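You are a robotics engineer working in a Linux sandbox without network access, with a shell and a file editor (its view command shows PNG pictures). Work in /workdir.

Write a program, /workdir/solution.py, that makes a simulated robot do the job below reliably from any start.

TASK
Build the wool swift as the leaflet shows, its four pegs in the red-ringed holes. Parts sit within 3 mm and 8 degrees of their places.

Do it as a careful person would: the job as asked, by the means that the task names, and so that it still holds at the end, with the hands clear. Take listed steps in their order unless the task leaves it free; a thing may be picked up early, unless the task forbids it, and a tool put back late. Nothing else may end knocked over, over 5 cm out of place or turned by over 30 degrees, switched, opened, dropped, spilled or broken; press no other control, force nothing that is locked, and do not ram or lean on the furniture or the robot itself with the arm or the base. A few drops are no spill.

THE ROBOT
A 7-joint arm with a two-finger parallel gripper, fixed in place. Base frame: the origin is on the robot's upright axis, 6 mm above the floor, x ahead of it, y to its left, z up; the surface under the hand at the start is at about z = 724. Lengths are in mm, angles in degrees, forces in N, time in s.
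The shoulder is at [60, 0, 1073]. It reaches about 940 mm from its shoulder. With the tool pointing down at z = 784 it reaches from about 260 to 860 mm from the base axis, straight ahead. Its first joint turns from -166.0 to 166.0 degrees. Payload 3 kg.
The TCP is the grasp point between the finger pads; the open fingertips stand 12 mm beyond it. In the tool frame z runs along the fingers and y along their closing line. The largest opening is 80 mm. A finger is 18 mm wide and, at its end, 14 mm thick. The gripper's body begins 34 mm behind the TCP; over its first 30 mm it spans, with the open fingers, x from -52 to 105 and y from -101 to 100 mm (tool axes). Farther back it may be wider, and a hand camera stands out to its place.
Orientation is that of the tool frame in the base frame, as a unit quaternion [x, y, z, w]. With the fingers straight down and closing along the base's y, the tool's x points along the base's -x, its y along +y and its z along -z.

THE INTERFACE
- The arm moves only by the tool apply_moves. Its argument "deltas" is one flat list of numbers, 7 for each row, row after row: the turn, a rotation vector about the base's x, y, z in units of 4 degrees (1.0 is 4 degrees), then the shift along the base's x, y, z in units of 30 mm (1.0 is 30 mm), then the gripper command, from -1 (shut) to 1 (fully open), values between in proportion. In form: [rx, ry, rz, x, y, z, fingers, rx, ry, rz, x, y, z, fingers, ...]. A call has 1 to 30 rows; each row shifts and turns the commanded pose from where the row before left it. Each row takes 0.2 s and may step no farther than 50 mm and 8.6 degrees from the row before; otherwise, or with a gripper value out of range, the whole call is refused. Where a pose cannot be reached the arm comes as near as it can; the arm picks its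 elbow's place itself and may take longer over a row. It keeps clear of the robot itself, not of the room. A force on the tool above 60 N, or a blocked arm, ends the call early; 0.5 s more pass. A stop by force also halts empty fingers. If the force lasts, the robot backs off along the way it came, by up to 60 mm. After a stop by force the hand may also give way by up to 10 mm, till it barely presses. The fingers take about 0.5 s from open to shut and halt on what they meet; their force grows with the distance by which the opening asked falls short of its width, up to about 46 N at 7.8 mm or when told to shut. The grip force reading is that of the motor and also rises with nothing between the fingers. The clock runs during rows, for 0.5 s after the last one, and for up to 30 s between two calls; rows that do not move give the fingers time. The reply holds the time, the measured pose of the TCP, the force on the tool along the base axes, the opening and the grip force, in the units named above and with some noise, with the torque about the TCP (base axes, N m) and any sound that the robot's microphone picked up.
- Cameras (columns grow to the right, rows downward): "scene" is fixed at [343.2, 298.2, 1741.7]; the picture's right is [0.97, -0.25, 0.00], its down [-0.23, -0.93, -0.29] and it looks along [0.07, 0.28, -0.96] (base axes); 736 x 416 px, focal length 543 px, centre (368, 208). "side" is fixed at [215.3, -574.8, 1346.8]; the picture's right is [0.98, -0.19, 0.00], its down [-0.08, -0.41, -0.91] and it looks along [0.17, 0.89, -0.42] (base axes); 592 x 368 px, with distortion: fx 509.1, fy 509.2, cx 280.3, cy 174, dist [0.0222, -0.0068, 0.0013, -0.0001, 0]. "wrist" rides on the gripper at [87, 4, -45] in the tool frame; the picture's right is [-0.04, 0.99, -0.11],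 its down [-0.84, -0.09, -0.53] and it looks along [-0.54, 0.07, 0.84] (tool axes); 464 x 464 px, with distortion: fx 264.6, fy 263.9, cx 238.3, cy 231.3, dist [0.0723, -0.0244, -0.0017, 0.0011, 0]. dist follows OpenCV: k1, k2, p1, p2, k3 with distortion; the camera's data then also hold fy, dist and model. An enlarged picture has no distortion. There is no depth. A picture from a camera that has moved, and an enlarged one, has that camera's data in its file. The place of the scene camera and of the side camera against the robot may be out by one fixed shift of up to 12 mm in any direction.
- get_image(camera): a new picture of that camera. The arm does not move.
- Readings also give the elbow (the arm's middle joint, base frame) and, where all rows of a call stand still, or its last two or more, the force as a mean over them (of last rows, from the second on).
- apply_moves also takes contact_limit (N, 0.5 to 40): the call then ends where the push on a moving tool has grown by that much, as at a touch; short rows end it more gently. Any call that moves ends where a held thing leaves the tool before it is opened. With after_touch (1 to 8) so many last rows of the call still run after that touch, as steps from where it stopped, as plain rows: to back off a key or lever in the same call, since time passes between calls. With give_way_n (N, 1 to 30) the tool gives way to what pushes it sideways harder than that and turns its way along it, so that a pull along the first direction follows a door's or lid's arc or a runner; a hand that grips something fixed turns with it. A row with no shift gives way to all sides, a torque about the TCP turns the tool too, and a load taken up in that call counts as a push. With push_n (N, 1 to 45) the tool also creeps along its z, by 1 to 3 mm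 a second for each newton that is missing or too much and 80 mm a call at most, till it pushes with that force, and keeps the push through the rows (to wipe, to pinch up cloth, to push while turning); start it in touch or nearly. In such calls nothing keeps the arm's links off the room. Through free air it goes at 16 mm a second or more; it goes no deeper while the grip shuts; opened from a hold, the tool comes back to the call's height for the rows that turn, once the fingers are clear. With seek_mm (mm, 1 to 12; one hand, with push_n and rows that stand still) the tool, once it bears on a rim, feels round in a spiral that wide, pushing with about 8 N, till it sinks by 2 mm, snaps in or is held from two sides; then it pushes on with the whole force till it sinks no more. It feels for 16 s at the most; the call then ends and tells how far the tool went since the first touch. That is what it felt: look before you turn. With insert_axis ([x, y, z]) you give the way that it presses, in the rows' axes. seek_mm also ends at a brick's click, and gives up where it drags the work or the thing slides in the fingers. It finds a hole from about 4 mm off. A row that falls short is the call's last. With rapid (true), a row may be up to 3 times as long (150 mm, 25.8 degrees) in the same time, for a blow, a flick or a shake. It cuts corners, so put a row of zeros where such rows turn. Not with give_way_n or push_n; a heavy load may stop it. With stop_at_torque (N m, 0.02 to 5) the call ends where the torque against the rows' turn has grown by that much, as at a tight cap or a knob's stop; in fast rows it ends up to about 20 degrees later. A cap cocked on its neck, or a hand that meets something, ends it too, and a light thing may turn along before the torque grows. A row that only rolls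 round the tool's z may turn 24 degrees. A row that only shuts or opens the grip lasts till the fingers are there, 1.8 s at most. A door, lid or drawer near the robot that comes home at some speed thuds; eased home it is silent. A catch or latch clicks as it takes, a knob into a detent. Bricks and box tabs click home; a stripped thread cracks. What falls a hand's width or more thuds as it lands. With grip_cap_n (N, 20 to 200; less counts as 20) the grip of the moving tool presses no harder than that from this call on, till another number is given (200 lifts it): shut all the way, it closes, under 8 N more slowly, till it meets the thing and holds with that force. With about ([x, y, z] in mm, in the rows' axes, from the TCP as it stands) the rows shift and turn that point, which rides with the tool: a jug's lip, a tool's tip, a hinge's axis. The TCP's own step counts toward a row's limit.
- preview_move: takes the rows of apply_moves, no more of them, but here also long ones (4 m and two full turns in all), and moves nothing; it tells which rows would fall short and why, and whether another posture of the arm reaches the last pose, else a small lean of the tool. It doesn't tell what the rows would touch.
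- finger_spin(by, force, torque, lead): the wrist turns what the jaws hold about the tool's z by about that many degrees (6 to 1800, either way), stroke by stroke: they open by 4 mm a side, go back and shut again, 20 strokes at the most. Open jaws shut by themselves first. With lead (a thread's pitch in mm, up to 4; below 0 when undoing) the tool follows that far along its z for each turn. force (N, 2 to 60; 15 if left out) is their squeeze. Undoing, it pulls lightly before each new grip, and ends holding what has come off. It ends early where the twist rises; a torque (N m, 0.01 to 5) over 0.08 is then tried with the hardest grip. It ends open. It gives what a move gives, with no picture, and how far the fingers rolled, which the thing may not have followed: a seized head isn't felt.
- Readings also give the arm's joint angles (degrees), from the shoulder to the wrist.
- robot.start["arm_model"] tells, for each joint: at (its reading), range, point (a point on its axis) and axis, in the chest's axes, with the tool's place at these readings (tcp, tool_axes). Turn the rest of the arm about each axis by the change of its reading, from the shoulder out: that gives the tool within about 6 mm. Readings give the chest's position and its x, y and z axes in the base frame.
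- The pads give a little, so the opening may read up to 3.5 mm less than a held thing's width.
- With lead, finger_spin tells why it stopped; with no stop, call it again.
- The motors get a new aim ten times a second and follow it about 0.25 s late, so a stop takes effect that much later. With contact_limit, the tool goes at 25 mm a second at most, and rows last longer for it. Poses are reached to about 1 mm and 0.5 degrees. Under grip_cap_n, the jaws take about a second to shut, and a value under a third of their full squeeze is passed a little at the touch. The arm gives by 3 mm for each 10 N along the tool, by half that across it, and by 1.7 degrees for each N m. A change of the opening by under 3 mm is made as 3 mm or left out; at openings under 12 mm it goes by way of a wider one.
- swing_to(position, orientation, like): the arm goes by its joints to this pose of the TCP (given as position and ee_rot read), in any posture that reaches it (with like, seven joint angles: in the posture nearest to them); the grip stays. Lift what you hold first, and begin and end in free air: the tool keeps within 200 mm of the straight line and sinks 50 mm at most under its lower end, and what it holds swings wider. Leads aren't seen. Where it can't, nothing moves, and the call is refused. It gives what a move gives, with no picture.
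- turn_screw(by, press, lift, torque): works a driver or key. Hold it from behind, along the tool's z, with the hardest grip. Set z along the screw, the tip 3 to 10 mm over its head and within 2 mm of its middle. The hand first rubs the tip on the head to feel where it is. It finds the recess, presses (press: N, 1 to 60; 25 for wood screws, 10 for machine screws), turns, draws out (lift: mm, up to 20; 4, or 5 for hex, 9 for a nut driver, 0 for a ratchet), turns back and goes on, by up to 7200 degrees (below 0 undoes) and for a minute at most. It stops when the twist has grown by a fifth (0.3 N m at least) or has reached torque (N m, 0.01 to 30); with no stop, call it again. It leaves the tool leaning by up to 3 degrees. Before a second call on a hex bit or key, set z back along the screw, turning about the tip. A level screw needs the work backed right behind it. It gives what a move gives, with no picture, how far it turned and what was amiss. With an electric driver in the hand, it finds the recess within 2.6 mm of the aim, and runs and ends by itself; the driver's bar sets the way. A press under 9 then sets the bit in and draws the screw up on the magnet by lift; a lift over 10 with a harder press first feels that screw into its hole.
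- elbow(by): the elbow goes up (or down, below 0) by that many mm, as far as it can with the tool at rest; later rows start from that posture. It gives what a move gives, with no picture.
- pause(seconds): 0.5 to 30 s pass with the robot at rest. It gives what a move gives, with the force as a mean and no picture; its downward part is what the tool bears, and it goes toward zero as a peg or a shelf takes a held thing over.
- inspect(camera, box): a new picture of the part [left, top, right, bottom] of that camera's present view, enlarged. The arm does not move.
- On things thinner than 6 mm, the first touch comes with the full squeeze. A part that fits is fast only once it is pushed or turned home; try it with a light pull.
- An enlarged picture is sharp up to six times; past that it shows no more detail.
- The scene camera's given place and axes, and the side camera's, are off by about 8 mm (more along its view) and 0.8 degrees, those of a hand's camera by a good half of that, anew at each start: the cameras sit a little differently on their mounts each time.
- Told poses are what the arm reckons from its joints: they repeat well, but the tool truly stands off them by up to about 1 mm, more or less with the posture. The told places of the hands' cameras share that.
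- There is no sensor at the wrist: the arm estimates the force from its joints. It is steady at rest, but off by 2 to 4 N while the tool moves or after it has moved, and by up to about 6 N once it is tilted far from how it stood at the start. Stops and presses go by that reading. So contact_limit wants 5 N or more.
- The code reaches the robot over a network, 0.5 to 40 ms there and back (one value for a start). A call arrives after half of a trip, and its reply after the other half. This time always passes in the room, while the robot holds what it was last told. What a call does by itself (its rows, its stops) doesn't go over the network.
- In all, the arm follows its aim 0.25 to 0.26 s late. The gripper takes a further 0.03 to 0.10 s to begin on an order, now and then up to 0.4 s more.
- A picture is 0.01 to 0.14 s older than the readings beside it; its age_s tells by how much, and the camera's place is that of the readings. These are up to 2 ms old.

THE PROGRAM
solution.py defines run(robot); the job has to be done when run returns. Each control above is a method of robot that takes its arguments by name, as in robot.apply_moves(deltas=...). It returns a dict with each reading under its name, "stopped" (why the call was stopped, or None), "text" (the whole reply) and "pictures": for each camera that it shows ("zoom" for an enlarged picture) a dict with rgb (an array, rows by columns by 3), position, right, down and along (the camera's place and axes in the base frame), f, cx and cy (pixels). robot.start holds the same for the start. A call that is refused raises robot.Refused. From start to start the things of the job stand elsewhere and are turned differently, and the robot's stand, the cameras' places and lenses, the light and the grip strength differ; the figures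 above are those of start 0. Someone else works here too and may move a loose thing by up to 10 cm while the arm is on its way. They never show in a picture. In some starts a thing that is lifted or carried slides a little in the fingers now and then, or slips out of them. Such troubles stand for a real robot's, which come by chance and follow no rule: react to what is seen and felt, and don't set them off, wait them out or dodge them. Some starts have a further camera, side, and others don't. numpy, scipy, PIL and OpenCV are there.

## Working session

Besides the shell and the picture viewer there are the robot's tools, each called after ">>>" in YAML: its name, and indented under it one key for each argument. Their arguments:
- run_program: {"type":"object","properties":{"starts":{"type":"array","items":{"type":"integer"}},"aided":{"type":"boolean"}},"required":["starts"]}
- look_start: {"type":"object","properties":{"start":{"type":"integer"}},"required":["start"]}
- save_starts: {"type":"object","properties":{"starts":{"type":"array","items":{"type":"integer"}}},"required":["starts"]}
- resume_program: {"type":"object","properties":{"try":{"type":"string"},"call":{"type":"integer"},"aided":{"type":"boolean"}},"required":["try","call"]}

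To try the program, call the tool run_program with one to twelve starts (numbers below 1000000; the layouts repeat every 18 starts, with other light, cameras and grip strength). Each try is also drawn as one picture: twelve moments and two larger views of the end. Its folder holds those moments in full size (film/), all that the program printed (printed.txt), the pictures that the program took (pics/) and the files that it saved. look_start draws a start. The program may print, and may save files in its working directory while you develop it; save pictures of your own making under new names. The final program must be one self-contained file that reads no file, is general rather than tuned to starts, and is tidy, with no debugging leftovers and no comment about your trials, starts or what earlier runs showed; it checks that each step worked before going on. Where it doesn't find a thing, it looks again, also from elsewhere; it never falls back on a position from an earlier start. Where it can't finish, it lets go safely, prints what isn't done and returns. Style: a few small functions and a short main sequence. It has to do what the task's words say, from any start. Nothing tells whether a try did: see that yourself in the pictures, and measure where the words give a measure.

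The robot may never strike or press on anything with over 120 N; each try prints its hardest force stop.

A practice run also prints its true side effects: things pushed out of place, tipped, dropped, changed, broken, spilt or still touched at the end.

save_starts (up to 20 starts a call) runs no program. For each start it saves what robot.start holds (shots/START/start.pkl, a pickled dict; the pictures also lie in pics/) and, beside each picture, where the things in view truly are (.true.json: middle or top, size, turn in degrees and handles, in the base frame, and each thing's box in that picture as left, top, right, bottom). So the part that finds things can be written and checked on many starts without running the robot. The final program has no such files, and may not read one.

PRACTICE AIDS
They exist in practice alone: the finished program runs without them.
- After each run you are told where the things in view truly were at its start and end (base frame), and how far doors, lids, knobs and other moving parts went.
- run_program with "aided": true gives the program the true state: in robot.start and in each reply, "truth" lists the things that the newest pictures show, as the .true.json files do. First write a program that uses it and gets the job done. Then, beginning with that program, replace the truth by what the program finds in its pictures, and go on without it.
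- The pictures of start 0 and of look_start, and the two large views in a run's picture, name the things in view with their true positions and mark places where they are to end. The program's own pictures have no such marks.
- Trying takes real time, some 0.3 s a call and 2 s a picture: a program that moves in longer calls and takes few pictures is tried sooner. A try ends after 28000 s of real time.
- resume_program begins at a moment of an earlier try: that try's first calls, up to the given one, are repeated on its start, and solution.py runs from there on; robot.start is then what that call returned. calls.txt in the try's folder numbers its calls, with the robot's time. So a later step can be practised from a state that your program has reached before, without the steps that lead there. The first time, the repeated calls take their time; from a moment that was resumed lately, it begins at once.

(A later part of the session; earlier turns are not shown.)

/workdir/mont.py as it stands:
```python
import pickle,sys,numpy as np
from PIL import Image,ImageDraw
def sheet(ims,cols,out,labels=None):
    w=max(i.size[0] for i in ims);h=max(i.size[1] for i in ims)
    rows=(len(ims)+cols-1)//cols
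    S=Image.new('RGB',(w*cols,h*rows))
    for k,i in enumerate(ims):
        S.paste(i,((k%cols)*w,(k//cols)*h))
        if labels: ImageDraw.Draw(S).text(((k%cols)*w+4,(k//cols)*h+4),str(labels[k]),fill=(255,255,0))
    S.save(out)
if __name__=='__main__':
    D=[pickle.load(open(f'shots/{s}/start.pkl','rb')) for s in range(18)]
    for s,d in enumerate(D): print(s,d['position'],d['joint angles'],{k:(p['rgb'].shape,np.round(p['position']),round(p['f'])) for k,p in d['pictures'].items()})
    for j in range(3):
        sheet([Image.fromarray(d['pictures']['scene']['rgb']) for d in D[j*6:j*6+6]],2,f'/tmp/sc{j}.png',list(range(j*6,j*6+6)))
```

View /tmp/sc0.png

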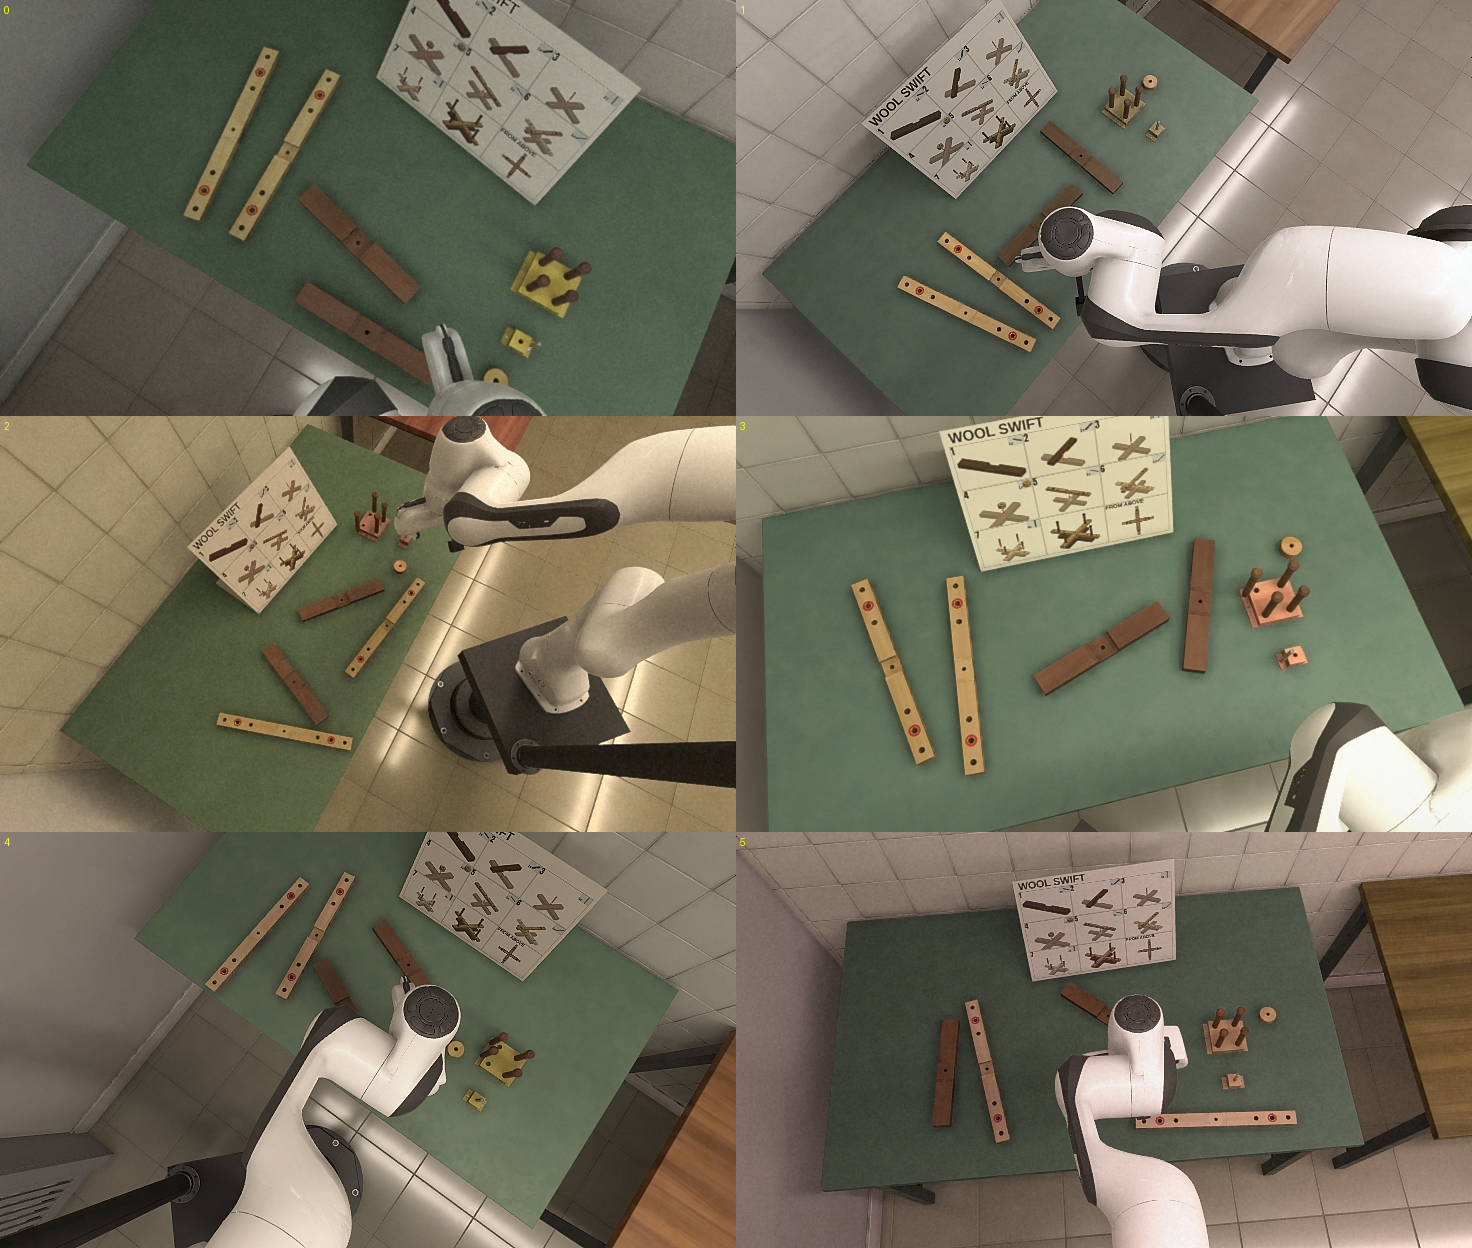

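View /tmp/sc1.png

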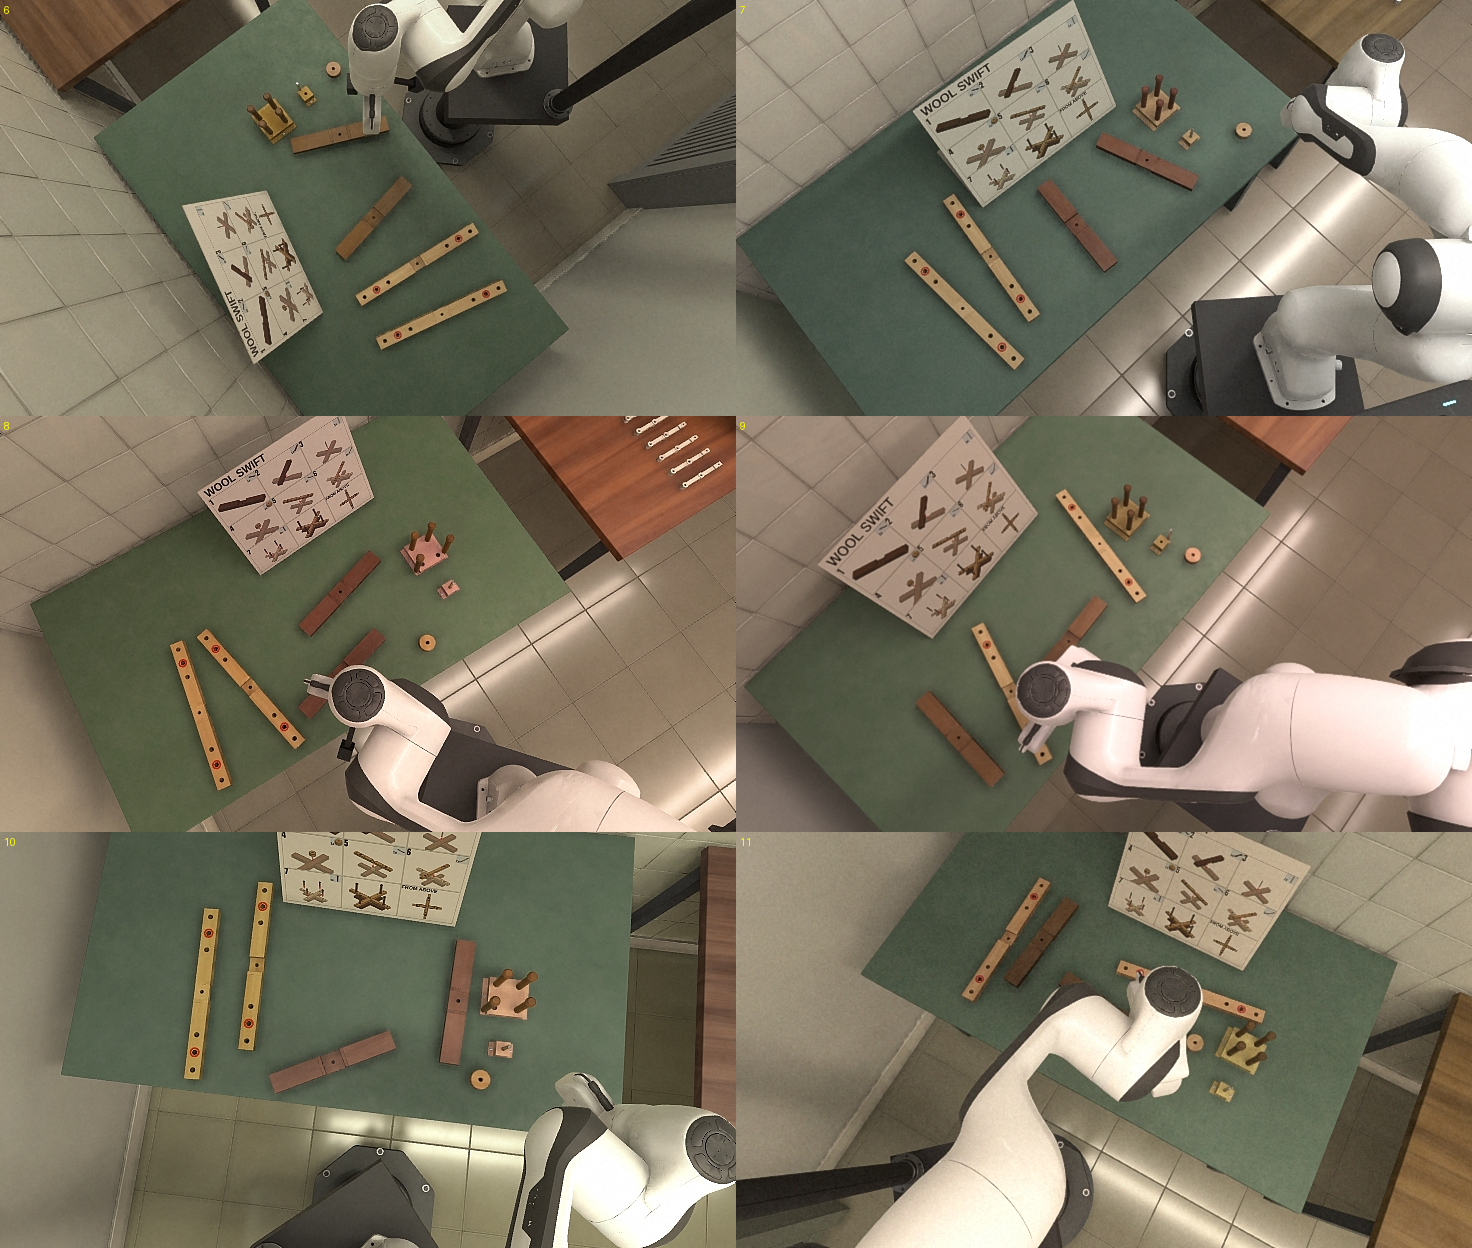

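View /tmp/sc2.png

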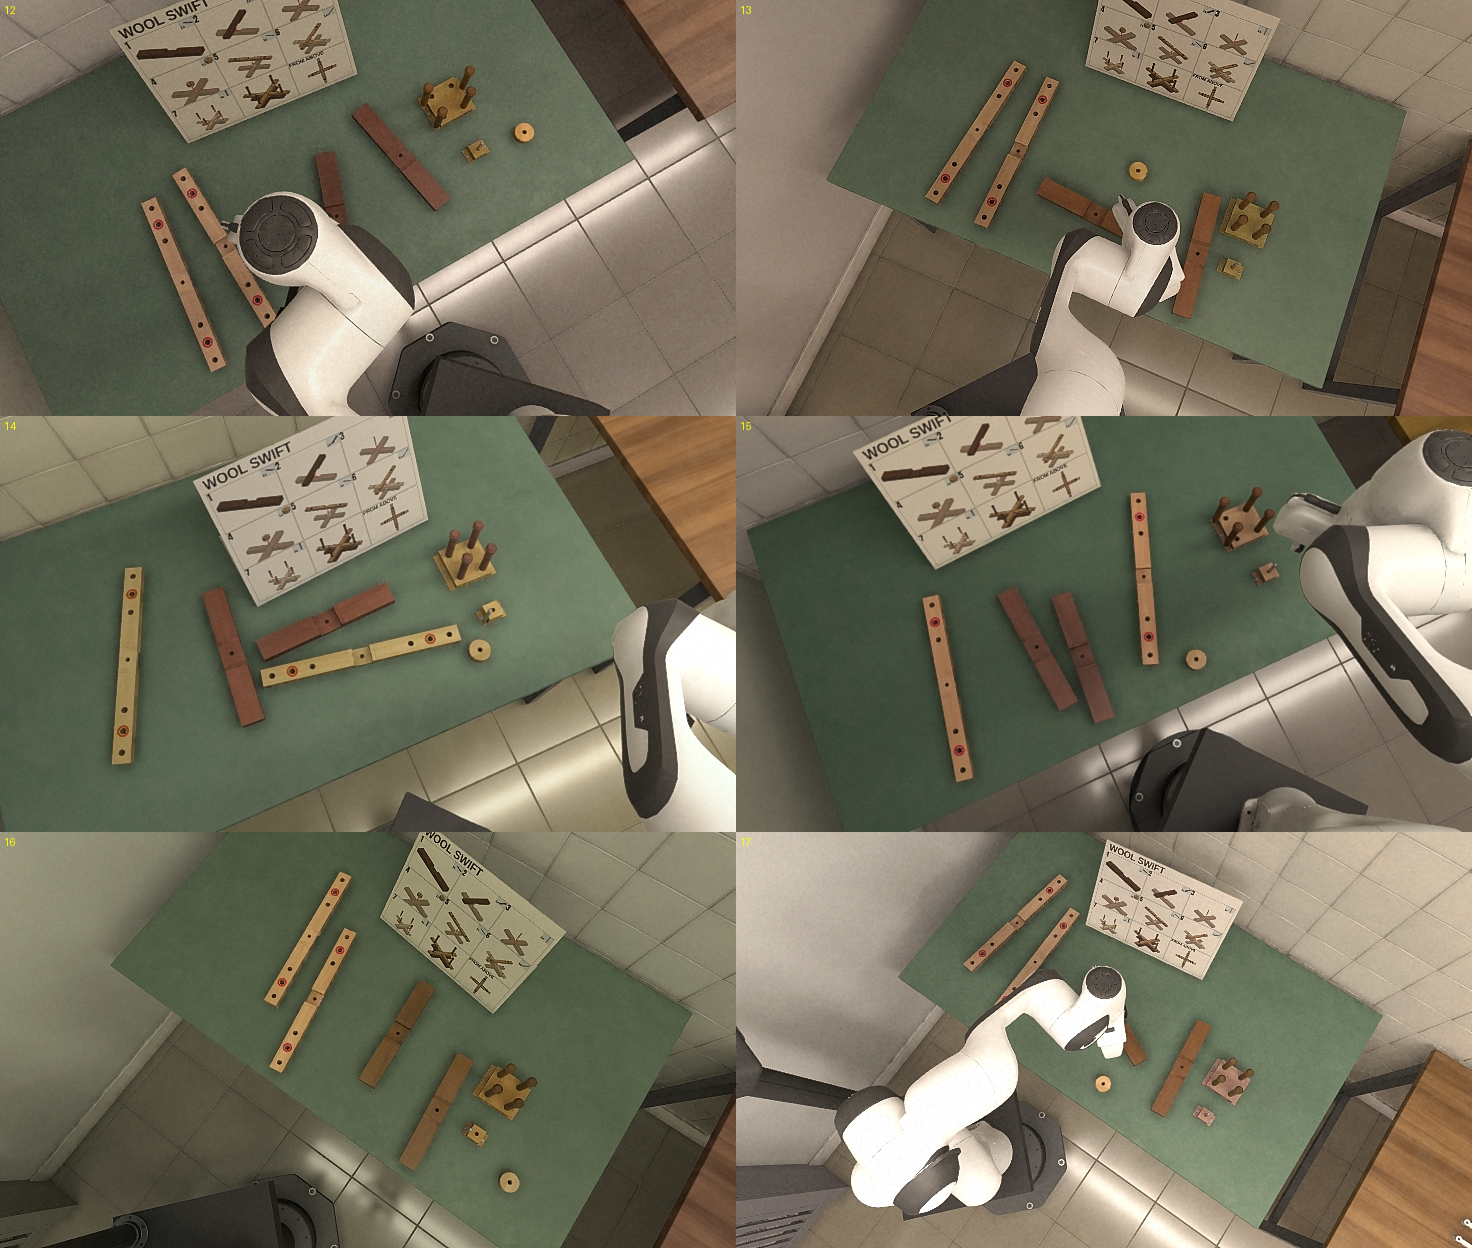

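>>> save_starts:
  starts: [18,19,20,21,22,23,26,30,36,54,1008,1016]

```text
shots/18: start.pkl, pics/000_scene.true.json, pics/000_wrist.true.json, pics/000_side.true.json
shots/19: start.pkl, 
shots/20: start.pkl, 
shots/21: start.pkl, 
shots/22: start.pkl, pics/000_scene.true.json, pics/000_wrist.true.json, pics/000_side.true.json
shots/23: start.pkl, pics/000_scene.true.json, pics/000_wrist.true.json, pics/000_side.true.json
shots/26: start.pkl, 
shots/30: start.pkl, 
shots/36: start.pkl, pics/000_scene.true.json, pics/000_wrist.true.json, pics/000_side.true.json
shots/54: start.pkl, pics/000_scene.true.json, pics/000_wrist.true.json, pics/000_side.true.json
shots/1008: start.pkl, pics/000_scene.true.json, pics/000_wrist.true.json, pics/000_side.true.json
shots/1016: start.pkl, 
```

```bash
cd /workdir; python3 -c "
from mont import *
D=[pickle.load(open(f'shots/{s}/start.pkl','rb')) for s in range(18)]
sheet([Image.fromarray(d['pictures']['wrist']['rgb']) for d in D[:12]],4,'/tmp/w.png',list(range(18)))
L=[18,36,54,1008,26,1016]
D=[pickle.load(open(f'shots/{s}/start.pkl','rb')) for s in L]
sheet([Image.fromarray(d['pictures']['scene']['rgb']) for d in D],2,'/tmp/sc0.png',L)
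for s in [18, 19, 20, 21, 22, 23, 26, 30, 36, 54, 1008, 1016]:
    d=pickle.load(open(f'shots/{s}/start.pkl','rb')); print(s,d['position'],list(d['pictures']))
"; ls shots/*/pics/*scene.true.json; python3 - <<'E'
import json,glob
for f in sorted(glob.glob('/workdir/shots/*/pics/000_scene.true.json')):
    print(f)
    for t in json.load(open(f))['things']: print('  ',t['name'],t['centre'],t['size'],t['yaw'],t['tilt'],t['foot_top_z'])
E
```

```text
18 [406.0, 220.8, 993.7] ['scene', 'wrist', 'side']
19 [443.8, 340.8, 974.6] ['scene', 'wrist', 'side']
20 [192.0, 402.0, 1034.6] ['scene', 'wrist', 'side']
21 [416.4, 249.1, 1072.6] ['scene', 'wrist', 'side']
22 [246.7, 495.4, 969.1] ['scene', 'wrist', 'side']
23 [385.1, 47.4, 1082.5] ['scene', 'wrist', 'side']
26 [218.8, 303.4, 1022.4] ['scene', 'wrist', 'side']
30 [391.9, 156.6, 979.2] ['scene', 'wrist', 'side']
36 [517.5, 213.5, 972.6] ['scene', 'wrist', 'side']
54 [378.6, 412.2, 1037.7] ['scene', 'wrist', 'side']
1008 [430.1, 250.7, 1039.0] ['scene', 'wrist', 'side']
1016 [179.3, 420.3, 1057.7] ['scene', 'wrist', 'side']
shots/0/pics/000_scene.true.json
shots/1008/pics/000_scene.true.json
shots/18/pics/000_scene.true.json
shots/22/pics/000_scene.true.json
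shots/23/pics/000_scene.true.json
shots/36/pics/000_scene.true.json
shots/4/pics/000_scene.true.json
shots/5/pics/000_scene.true.json
shots/54/pics/000_scene.true.json
shots/7/pics/000_scene.true.json
/workdir/shots/0/pics/000_scene.true.json
   swift base bar [377.0, 530.0, 734.0] [285.0, 43.0, 20.0] 121.0 0 [724.0, 744.0]
   swift cross bar [354.0, 363.0, 734.0] [285.0, 43.0, 20.0] 135.0 0 [724.0, 744.0]
   steel spindle [632.0, 271.0, 762.0] [8.0, 8.0, 67.0] -40.0 0 [728.0, 795.0]
   swift spacer disc [553.0, 228.0, 734.0] [42.0, 42.0, 20.0] -149.0 0 [724.0, 744.0]
   swift arm [284.0, 745.0, 733.0] [394.0, 33.0, 18.0] 49.0 0 [724.0, 742.0]
   swift arm [188.0, 817.0, 733.0] [394.0, 33.0, 18.0] 56.0 180 [724.0, 742.0]
   swift peg [663.0, 369.0, 782.0] [22.0, 22.0, 107.0] -44.0 0 [728.0, 835.0]
   swift peg [700.0, 333.0, 782.0] [22.0, 22.0, 107.0] -44.0 0 [728.0, 835.0]
   swift peg [700.0, 408.0, 782.0] [22.0, 22.0, 107.0] -44.0 0 [728.0, 835.0]
   swift peg [737.0, 372.0, 782.0] [22.0, 22.0, 107.0] -44.0 0 [728.0, 835.0]
/workdir/shots/1008/pics/000_scene.true.json
   swift base bar [377.0, 530.0, 734.0] [285.0, 43.0, 20.0] 121.0 0 [724.0, 744.0]
   swift cross bar [354.0, 363.0, 734.0] [285.0, 43.0, 20.0] 135.0 0 [724.0, 744.0]
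   steel spindle [632.0, 271.0, 762.0] [8.0, 8.0, 67.0] -40.0 0 [728.0, 795.0]
   swift spacer disc [553.0, 228.0, 734.0] [42.0, 42.0, 20.0] -149.0 0 [724.0, 744.0]
   swift arm [284.0, 745.0, 733.0] [394.0, 33.0, 18.0] 49.0 0 [724.0, 742.0]
   swift arm [188.0, 817.0, 733.0] [394.0, 33.0, 18.0] 56.0 180 [724.0, 742.0]
   swift peg [663.0, 369.0, 782.0] [22.0, 22.0, 107.0] -44.0 0 [728.0, 835.0]
   swift peg [700.0, 333.0, 782.0] [22.0, 22.0, 107.0] -44.0 0 [728.0, 835.0]
   swift peg [700.0, 408.0, 782.0] [22.0, 22.0, 107.0] -44.0 0 [728.0, 835.0]
   swift peg [737.0, 372.0, 782.0] [22.0, 22.0, 107.0] -44.0 0 [728.0, 835.0]
/workdir/shots/18/pics/000_scene.true.json
   swift base bar [377.0, 530.0, 734.0] [285.0, 43.0, 20.0] 121.0 0 [724.0, 744.0]
   swift cross bar [354.0, 363.0, 734.0] [285.0, 43.0, 20.0] 135.0 0 [724.0, 744.0]
   steel spindle [632.0, 271.0, 762.0] [8.0, 8.0, 67.0] -40.0 0 [728.0, 795.0]
   swift spacer disc [553.0, 228.0, 734.0] [42.0, 42.0, 20.0] -149.0 0 [724.0, 744.0]
   swift arm [284.0, 745.0, 733.0] [394.0, 33.0, 18.0] 49.0 0 [724.0, 742.0]
   swift arm [188.0, 817.0, 733.0] [394.0, 33.0, 18.0] 56.0 180 [724.0, 742.0]
   swift peg [663.0, 369.0, 782.0] [22.0, 22.0, 107.0] -44.0 0 [728.0, 835.0]
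   swift peg [700.0, 333.0, 782.0] [22.0, 22.0, 107.0] -44.0 0 [728.0, 835.0]
   swift peg [700.0, 408.0, 782.0] [22.0, 22.0, 107.0] -44.0 0 [728.0, 835.0]
   swift peg [737.0, 372.0, 782.0] [22.0, 22.0, 107.0] -44.0 0 [728.0, 835.0]
/workdir/shots/22/pics/000_scene.true.json
   swift base bar [306.0, 540.0, 733.0] [287.0, 44.0, 20.0] 109.0 0 [723.0, 743.0]
   swift cross bar [491.0, 625.0, 733.0] [287.0, 44.0, 20.0] -67.0 0 [723.0, 743.0]
   steel spindle [592.0, 242.0, 760.0] [8.0, 8.0, 67.0] -46.0 0 [727.0, 794.0]
   swift spacer disc [569.0, 380.0, 733.0] [42.0, 42.0, 20.0] -140.0 0 [723.0, 743.0]
   swift arm [260.0, 757.0, 732.0] [396.0, 34.0, 18.0] 53.0 0 [723.0, 741.0]
   swift arm [105.0, 786.0, 732.0] [396.0, 34.0, 18.0] 42.0 180 [723.0, 741.0]
   swift peg [635.0, 351.0, 781.0] [22.0, 22.0, 108.0] -27.0 0 [727.0, 835.0]
   swift peg [678.0, 290.0, 781.0] [22.0, 22.0, 108.0] -46.0 0 [727.0, 835.0]
   swift peg [665.0, 380.0, 781.0] [22.0, 22.0, 108.0] -54.0 0 [727.0, 835.0]
   swift peg [717.0, 328.0, 781.0] [22.0, 22.0, 108.0] -46.0 0 [727.0, 835.0]
/workdir/shots/23/pics/000_scene.true.json
   swift base bar [799.0, -63.0, 746.0] [281.0, 43.0, 19.0] 46.0 0 [736.0, 755.0]
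   swift cross bar [717.0, 365.0, 746.0] [281.0, 43.0, 19.0] 171.0 0 [736.0, 755.0]
   steel spindle [568.0, -340.0, 773.0] [8.0, 8.0, 66.0] -95.0 0 [740.0, 806.0]
   swift spacer disc [729.0, -471.0, 746.0] [41.0, 41.0, 19.0] -41.0 0 [736.0, 755.0]
   swift arm [708.0, 264.0, 745.0] [387.0, 33.0, 17.0] 7.0 0 [736.0, 753.0]
   swift arm [481.0, -272.0, 745.0] [387.0, 33.0, 17.0] 82.0 180 [736.0, 753.0]
   swift peg [666.0, -323.0, 793.0] [21.0, 21.0, 105.0] -95.0 0 [740.0, 845.0]
   swift peg [662.0, -373.0, 793.0] [21.0, 21.0, 105.0] -95.0 0 [740.0, 845.0]
   swift peg [719.0, -327.0, 793.0] [21.0, 21.0, 105.0] -95.0 0 [740.0, 845.0]
   swift peg [715.0, -377.0, 793.0] [21.0, 21.0, 105.0] -95.0 0 [740.0, 845.0]
/workdir/shots/36/pics/000_scene.true.json
   swift base bar [377.0, 530.0, 734.0] [285.0, 43.0, 20.0] 121.0 0 [724.0, 744.0]
   swift cross bar [354.0, 363.0, 734.0] [285.0, 43.0, 20.0] 135.0 0 [724.0, 744.0]
   steel spindle [632.0, 271.0, 762.0] [8.0, 8.0, 67.0] -40.0 0 [728.0, 795.0]
   swift spacer disc [553.0, 228.0, 734.0] [42.0, 42.0, 20.0] -149.0 0 [724.0, 744.0]
   swift arm [284.0, 745.0, 733.0] [394.0, 33.0, 18.0] 49.0 0 [724.0, 742.0]
   swift arm [188.0, 817.0, 733.0] [394.0, 33.0, 18.0] 56.0 180 [724.0, 742.0]
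   swift peg [663.0, 369.0, 782.0] [22.0, 22.0, 107.0] -44.0 0 [728.0, 835.0]
   swift peg [700.0, 333.0, 782.0] [22.0, 22.0, 107.0] -44.0 0 [728.0, 835.0]
   swift peg [700.0, 408.0, 782.0] [22.0, 22.0, 107.0] -44.0 0 [728.0, 835.0]
   swift peg [737.0, 372.0, 782.0] [22.0, 22.0, 107.0] -44.0 0 [728.0, 835.0]
/workdir/shots/4/pics/000_scene.true.json
   swift base bar [306.0, 540.0, 733.0] [287.0, 44.0, 20.0] 109.0 0 [723.0, 743.0]
   swift cross bar [491.0, 625.0, 733.0] [287.0, 44.0, 20.0] -67.0 0 [723.0, 743.0]
   steel spindle [592.0, 242.0, 760.0] [8.0, 8.0, 67.0] -46.0 0 [727.0, 794.0]
   swift spacer disc [569.0, 380.0, 733.0] [42.0, 42.0, 20.0] -140.0 0 [723.0, 743.0]
   swift arm [260.0, 757.0, 732.0] [396.0, 34.0, 18.0] 53.0 0 [723.0, 741.0]
   swift arm [105.0, 786.0, 732.0] [396.0, 34.0, 18.0] 42.0 180 [723.0, 741.0]
   swift peg [635.0, 352.0, 781.0] [22.0, 22.0, 108.0] -27.0 0 [727.0, 835.0]
   swift peg [678.0, 290.0, 781.0] [22.0, 22.0, 108.0] -46.0 0 [727.0, 835.0]
   swift peg [665.0, 380.0, 781.0] [22.0, 22.0, 108.0] -54.0 0 [727.0, 835.0]
   swift peg [717.0, 328.0, 781.0] [22.0, 22.0, 108.0] -46.0 0 [727.0, 835.0]
/workdir/shots/5/pics/000_scene.true.json
   swift base bar [799.0, -63.0, 746.0] [281.0, 43.0, 19.0] 46.0 0 [736.0, 755.0]
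   swift cross bar [717.0, 365.0, 746.0] [281.0, 43.0, 19.0] 171.0 0 [736.0, 755.0]
   steel spindle [568.0, -340.0, 773.0] [8.0, 8.0, 66.0] -95.0 0 [740.0, 806.0]
   swift spacer disc [729.0, -471.0, 746.0] [41.0, 41.0, 19.0] -41.0 0 [736.0, 755.0]
   swift arm [708.0, 264.0, 745.0] [387.0, 33.0, 17.0] 7.0 0 [736.0, 753.0]
   swift arm [481.0, -272.0, 745.0] [387.0, 33.0, 17.0] 82.0 180 [736.0, 753.0]
   swift peg [666.0, -323.0, 793.0] [21.0, 21.0, 105.0] -95.0 0 [740.0, 845.0]
   swift peg [662.0, -373.0, 793.0] [21.0, 21.0, 105.0] -95.0 0 [740.0, 845.0]
   swift peg [719.0, -327.0, 793.0] [21.0, 21.0, 105.0] -95.0 0 [740.0, 845.0]
   swift peg [715.0, -377.0, 793.0] [21.0, 21.0, 105.0] -95.0 0 [740.0, 845.0]
/workdir/shots/54/pics/000_scene.true.json
   swift base bar [377.0, 530.0, 734.0] [285.0, 43.0, 20.0] 121.0 0 [724.0, 744.0]
   swift cross bar [354.0, 363.0, 734.0] [285.0, 43.0, 20.0] 135.0 0 [724.0, 744.0]
   steel spindle [632.0, 271.0, 762.0] [8.0, 8.0, 67.0] -40.0 0 [728.0, 795.0]
   swift spacer disc [553.0, 228.0, 734.0] [42.0, 42.0, 20.0] -149.0 0 [724.0, 744.0]
   swift arm [284.0, 745.0, 733.0] [394.0, 33.0, 18.0] 49.0 0 [724.0, 742.0]
   swift arm [188.0, 817.0, 733.0] [394.0, 33.0, 18.0] 56.0 180 [724.0, 742.0]
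   swift peg [663.0, 369.0, 782.0] [22.0, 22.0, 107.0] -44.0 0 [728.0, 835.0]
   swift peg [700.0, 333.0, 782.0] [22.0, 22.0, 107.0] -44.0 0 [728.0, 835.0]
   swift peg [700.0, 408.0, 782.0] [22.0, 22.0, 107.0] -44.0 0 [728.0, 835.0]
   swift peg [737.0, 372.0, 782.0] [22.0, 22.0, 107.0] -44.0 0 [728.0, 835.0]
/workdir/shots/7/pics/000_scene.true.json
   swift base bar [369.0, 482.0, 742.0] [271.0, 41.0, 19.0] -145.0 0 [732.0, 751.0]
   swift cross bar [526.0, 295.0, 742.0] [271.0, 41.0, 19.0] 59.0 0 [732.0, 751.0]
   steel spindle [582.0, 178.0, 768.0] [7.0, 7.0, 64.0] -51.0 0 [736.0, 799.0]
   swift spacer disc [595.0, 36.0, 742.0] [40.0, 40.0, 19.0] -72.0 0 [732.0, 751.0]
   swift arm [303.0, 694.0, 741.0] [374.0, 32.0, 17.0] 33.0 0 [732.0, 749.0]
   swift arm [181.0, 757.0, 741.0] [374.0, 32.0, 17.0] 44.0 180 [732.0, 749.0]
   swift peg [642.0, 257.0, 787.0] [21.0, 21.0, 102.0] -51.0 0 [736.0, 838.0]
   swift peg [673.0, 220.0, 787.0] [21.0, 21.0, 102.0] -51.0 0 [736.0, 838.0]
   swift peg [682.0, 290.0, 787.0] [21.0, 21.0, 102.0] -51.0 0 [736.0, 838.0]
   swift peg [713.0, 252.0, 787.0] [21.0, 21.0, 102.0] -51.0 0 [736.0, 838.0]
```

View /tmp/w.png

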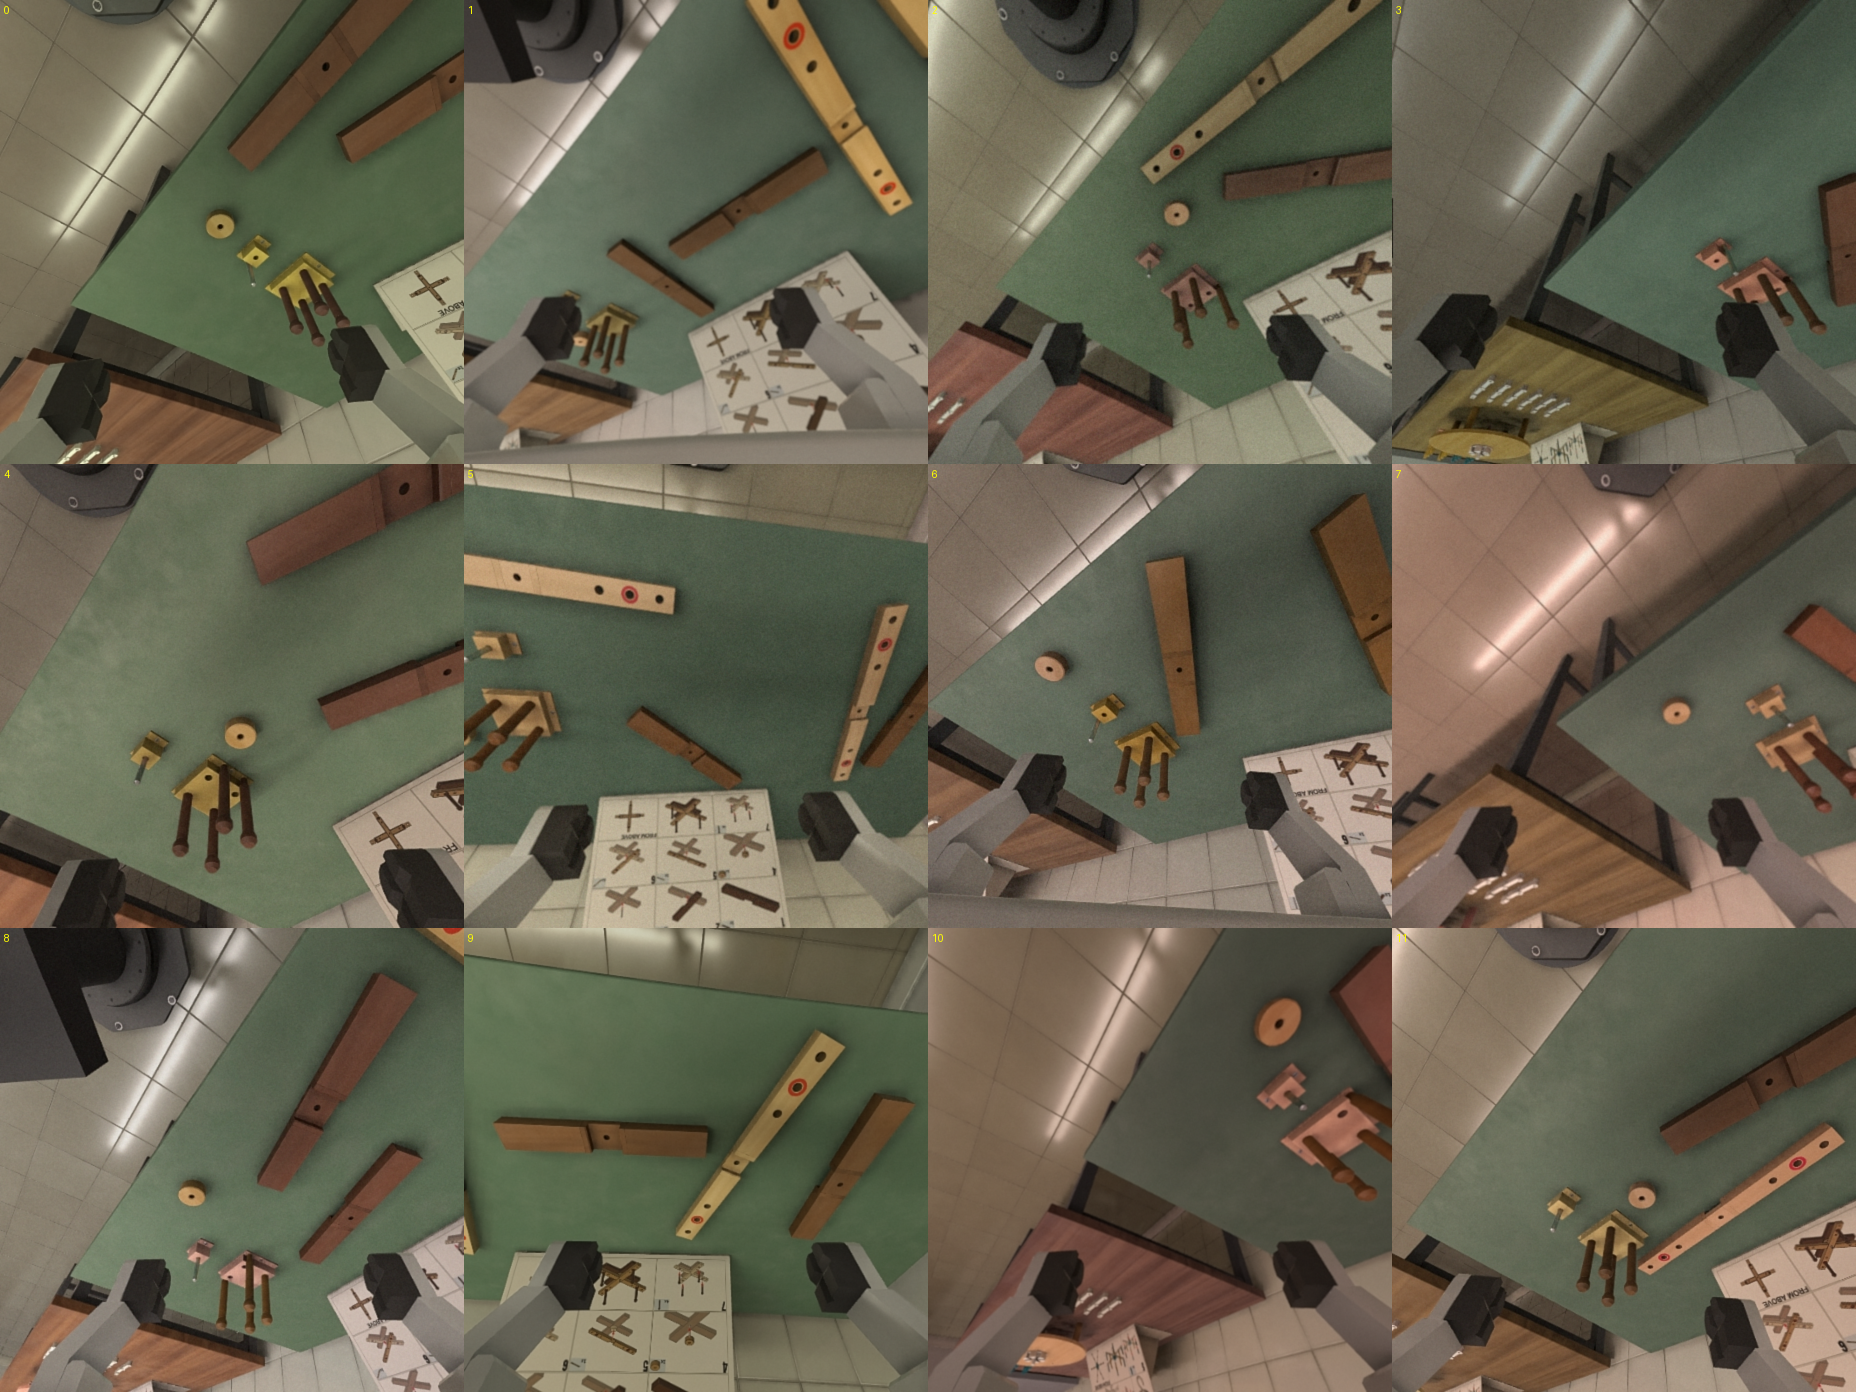

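View /tmp/sc0.png

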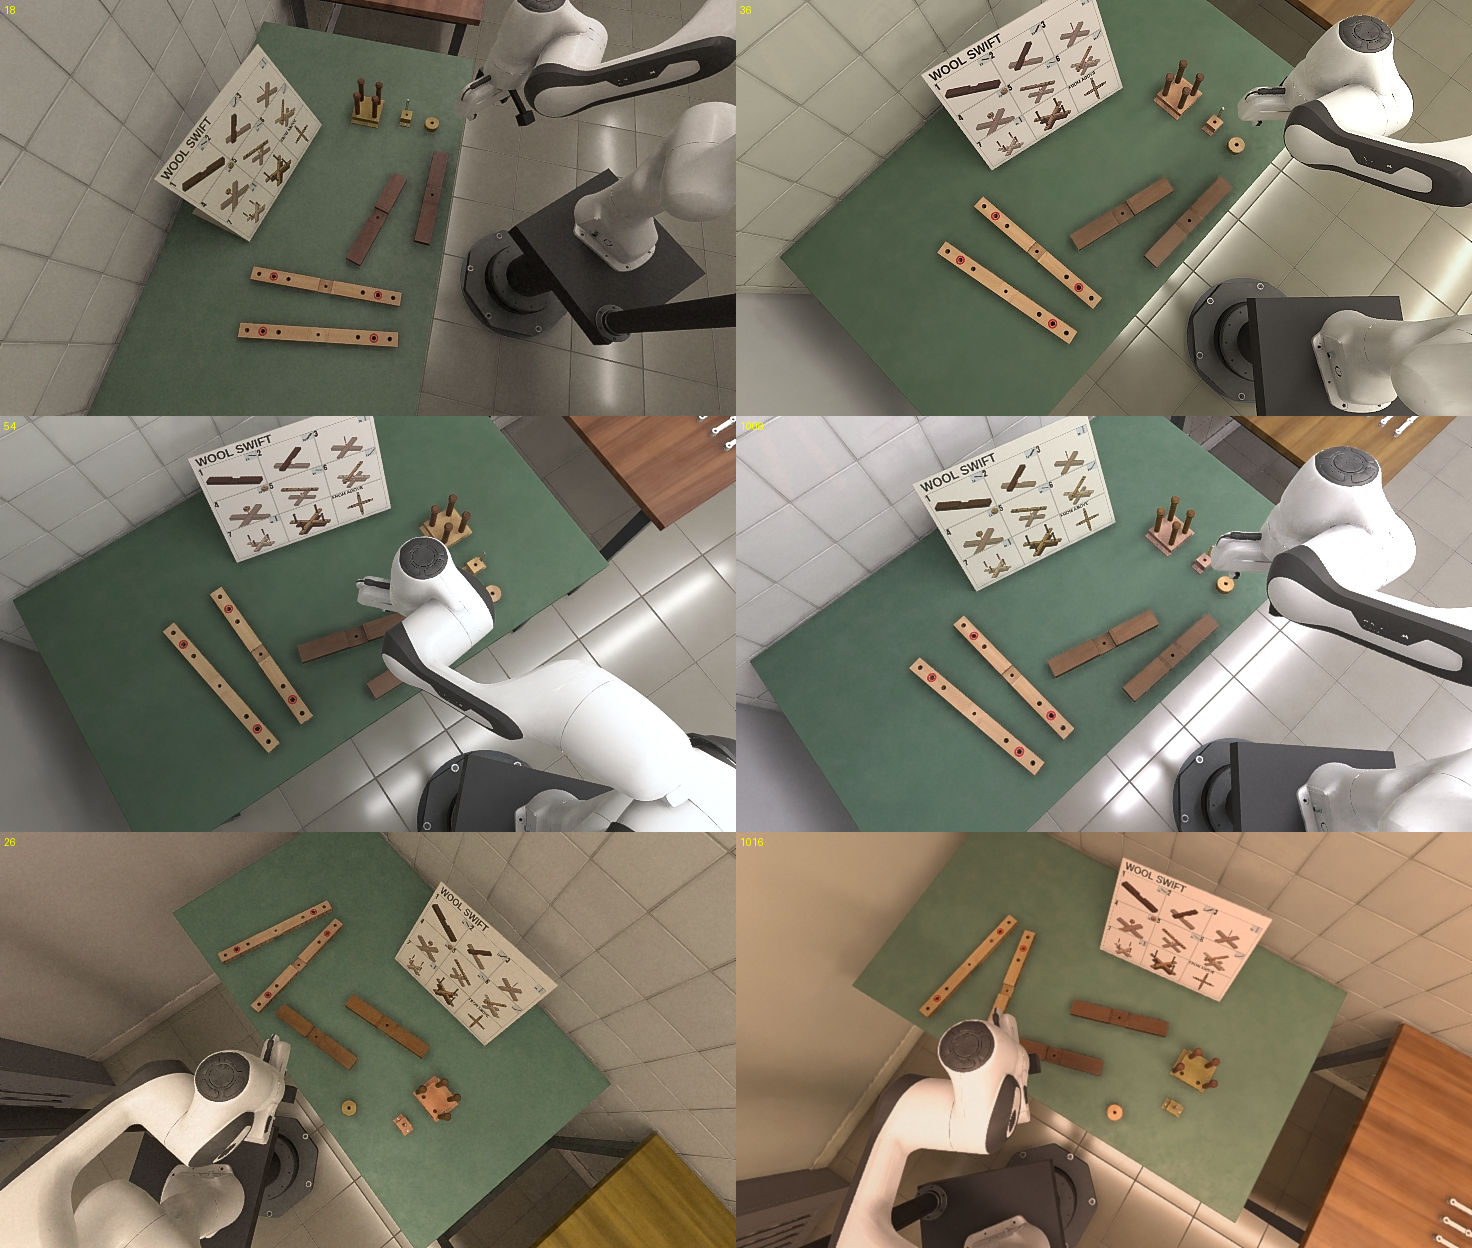

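```bash
cd /workdir; cat > base.py <<'E'
import numpy as np, pickle, time
from scipy.spatial.transform import Rotation as Rot
DOWN=np.diag([-1.,1,-1])
def Rz(d): return Rot.from_euler('z',d,degrees=True).as_matrix()
class Arm:
    def __init__(s,robot):
        s.r=robot; s.grip=1.; s.take(robot.start); s.log=[]
    def take(s,a):
        s.last=a; s.p=np.array(a['position'],float); s.R=Rot.from_quat(a['ee_rot']).as_matrix(); return a
    def rows(s,p,R,step=45,turn=8,hold=0):
        d=np.array(p)-s.p; w=Rot.from_matrix(R@s.R.T).as_rotvec(degrees=True)
        n=int(max(1,np.ceil(np.linalg.norm(d)/step),np.ceil(np.linalg.norm(w)/turn)))
        return [list(w/n/4)+list(d/n/30)+[s.grip]]*n+[[0]*6+[s.grip]]*hold
    def move(s,p,R=None,step=45,hold=0,**k):
        R=s.R if R is None else R
        rows=s.rows(p,R,step,hold=hold)
        for i in range(0,len(rows),30):
            a=s.take(s.r.apply_moves(deltas=[float(v) for r in rows[i:i+30] for v in r],**k))
        e=Rot.from_matrix(R@s.R.T).as_rotvec(degrees=True)
        print('move',np.round(p,1),'err',np.round(s.p-p,1),np.round(e,2),'F',a['force'],a['ft_torque'],'w',a['width'],a['gripper_force'],a['stopped'],list(a.get('pictures',{})),a['time_s'])
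        return a
    def jaw(s,w,**k):
        s.grip=w/40-1
        a=s.take(s.r.apply_moves(deltas=[0]*6+[s.grip],**k)); print('jaw',w,a['width'],a['gripper_force'],a['force'],a['stopped']); return a
    def pic(s,box=None,cam='wrist'):
        a=s.r.get_image(camera=cam) if box is None else s.r.inspect(camera=cam,box=[float(b) for b in box])
        return a
E
cat > solution.py <<'E'
import sys; sys.path.insert(0,'/workdir')
from base import *
def run(robot):
    A=Arm(robot)
    T={}
    for t in robot.start['truth']: T.setdefault(t['name'],[]).append(t)
    sp=np.array(T['steel spindle'][0]['centre']); pg=np.mean([t['centre'] for t in T['swift peg']],0)
    def view(c,yaw,h,back=0):
        R=Rz(yaw)@DOWN
        p=np.array([c[0],c[1],h])+R[:,0]*back
        a=A.move(p,R,hold=1); 
        r=A.pic(); print({k:v for k,v in r.items() if k not in('pictures','truth')})
        r=A.pic([116,116,348,348]); print({k:v for k,v in r['pictures']['zoom'].items() if k!='rgb'})
        return a
    a=view(pg,45,900,40); print(a['text'])
    view(pg,-30,900,40)
    view(pg,120,900,40)
    view(sp,45,870,40)
    view(T['swift spacer disc'][0]['centre'],45,870,40)
    b=T['swift base bar'][0]; view(b['centre'],b['yaw']%180,800,20)
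    view(b['centre'],b['yaw']%180-90,800,20)
    b=T['swift cross bar'][0]; view(b['centre'],b['yaw']%180-90,800,20)
    b=T['swift arm'][0]; view(b['centre'],b['yaw']%180,800,20)
    view(np.array(b['centre'])-140*Rz(b['yaw']%180)[:,0],b['yaw']%180,800,20)
    b=T['swift arm'][1]; a=view(b['centre'],b['yaw']%180,800,20); print(a['text'])
E
```

```text
(no output)
```

>>> run_program:
  starts: [4]
  aided: true

```text
start 4: the program ran to its end; ended at 26 s after 33 calls; force stops 0; side effects: none; picture: runs/004_start4/film.png
truly, at the start (base frame, mm): swift base bar middle [306.0, 540.0, 733.0], turned 109.0 degrees; swift cross bar middle [491.0, 625.0, 733.0], turned -67.0 degrees; steel spindle middle [592.0, 242.0, 760.0], turned -46.0 degrees; swift spacer disc middle [569.0, 380.0, 733.0], turned -140.0 degrees; swift arm middle [260.0, 757.0, 732.0], turned 53.0 degrees; swift arm middle [105.0, 786.0, 732.0], turned 42.0 degrees; swift peg middle [635.0, 352.0, 781.0], turned -27.0 degrees; swift peg middle [678.0, 290.0, 781.0], turned -46.0 degrees; swift peg middle [665.0, 380.0, 781.0], turned -54.0 degrees; swift peg middle [717.0, 328.0, 781.0], turned -46.0 degrees
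truly, at the end (base frame, mm): swift base bar middle [306.0, 540.0, 733.0], turned 109.0 degrees; swift cross bar middle [491.0, 625.0, 733.0], turned -67.0 degrees; steel spindle middle [592.0, 242.0, 760.0], turned -46.0 degrees; swift spacer disc middle [569.0, 380.0, 733.0], turned -140.0 degrees; swift arm middle [260.0, 757.0, 732.0], turned 53.0 degrees; swift arm middle [105.0, 786.0, 732.0], turned 42.0 degrees; swift peg middle [635.0, 352.0, 781.0], turned -27.0 degrees; swift peg middle [678.0, 290.0, 781.0], turned -46.0 degrees; swift peg middle [665.0, 380.0, 781.0], turned -54.0 degrees; swift peg middle [717.0, 328.0, 781.0], turned -46.0 degrees
 'cx': 204.4, 'cy': 222.9, 'age_s': 0.042}
move [287.1 533.5 800. ] err [0.4 0.  0.6] [0.08 0.24 0.24] F [-0.8, -2.2, -1.6] [0.27, -0.08, 0.05] w 80.0 0.0 None [] 19.3
{'stopped': None, 'text': 'taken', 'taken': ''}
{'position': array([200.7, 504.5, 845.3]), 'right': array([-0.229 ,  0.9734, -0.0123]), 'down': array([0.8454, 0.2051, 0.4933]), 'along': array([ 0.4826,  0.1026, -0.8698]), 'f': 561.1, 'cx': 204.4, 'cy': 222.9, 'age_s': 0.041}
move [472.6 617.2 800. ] err [ 0.3 -1.3 -0.7] [ 0.07 -0.34  0.16] F [-0.6, -1.8, -0.3] [0.21, -0.01, -0.13] w 80.0 0.0 None [] 21.0
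{'stopped': None, 'text': 'taken', 'taken': ''}
{'position': array([388.7, 581.1, 844.8]), 'right': array([-0.2969,  0.9549, -0.0087]), 'down': array([0.8327, 0.2634, 0.4871]), 'along': array([ 0.4674,  0.1373, -0.8733]), 'f': 561.1, 'cx': 204.4, 'cy': 222.9, 'age_s': 0.039}
move [248. 741. 800.] err [-1.5  1.   0.3] [-0.1   0.21 -0.23] F [-1.1, -1.7, -1.3] [0.15, -0.01, -0.17] w 80.0 0.1 None [] 22.9
{'stopped': None, 'text': 'taken', 'taken': ''}
{'position': array([192.5, 668.6, 845.6]), 'right': array([-0.7392,  0.6735, -0.0113]), 'down': array([0.5815, 0.6465, 0.494 ]), 'along': array([ 0.34  ,  0.3585, -0.8694]), 'f': 561.1, 'cx': 204.4, 'cy': 222.9, 'age_s': 0.047}
move [163.7 629.2 800. ] err [ 0.9 -0.1  0.4] [-0.2   0.15 -0.23] F [-0.3, -0.5, -1.9] [0.2, 0.05, -0.16] w 80.0 0.0 None [] 24.4
{'stopped': None, 'text': 'taken', 'taken': ''}
{'position': array([109.8, 556.1, 845.3]), 'right': array([-0.7383,  0.6745, -0.0097]), 'down': array([0.5826, 0.6448, 0.4948]), 'along': array([ 0.34  ,  0.3596, -0.869 ]), 'f': 561.1, 'cx': 204.4, 'cy': 222.9, 'age_s': 0.025}
move [ 90.1 772.6 800. ] err [-0.7 -0.2 -0.6] [ 0.3  -0.13  0.06] F [-0.4, -2.1, -0.5] [0.31, 0.08, -0.02] w 80.0 0.1 None [] 26.0
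{'stopped': None, 'text': 'taken', 'taken': ''}
{'position': array([ 21.5, 712. , 845. ]), 'right': array([-0.5927,  0.8053, -0.0116]), 'down': array([0.7003, 0.5225, 0.4864]), 'along': array([ 0.3978,  0.2801, -0.8737]), 'f': 561.1, 'cx': 204.4, 'cy': 222.9, 'age_s': 0.032}
time_s: 26.0
position: [89.4, 772.4, 799.4]
ee_rot: [-0.358, 0.934, -0.002, -0.002]
force: [-0.4, -2.1, -0.5]
ft_torque: [0.31, 0.08, -0.02]
width: 80.0
gripper_force: 0.1
joint angles: [85.0, 62.7, 4.6, 60.2, -4.7, 57.5, 47.7]
elbow: [81.0, 318.0, 1145.1]
joints allow a turn about the tool's z of: [80.0, -270.0]
chest position: [-0.2, -0.0, 1073.1]
chest axes: [[1.0, 0.0001, 0.0001], [-0.0001, 1.0, 0.0], [-0.0001, 0.0, 1.0]]
```

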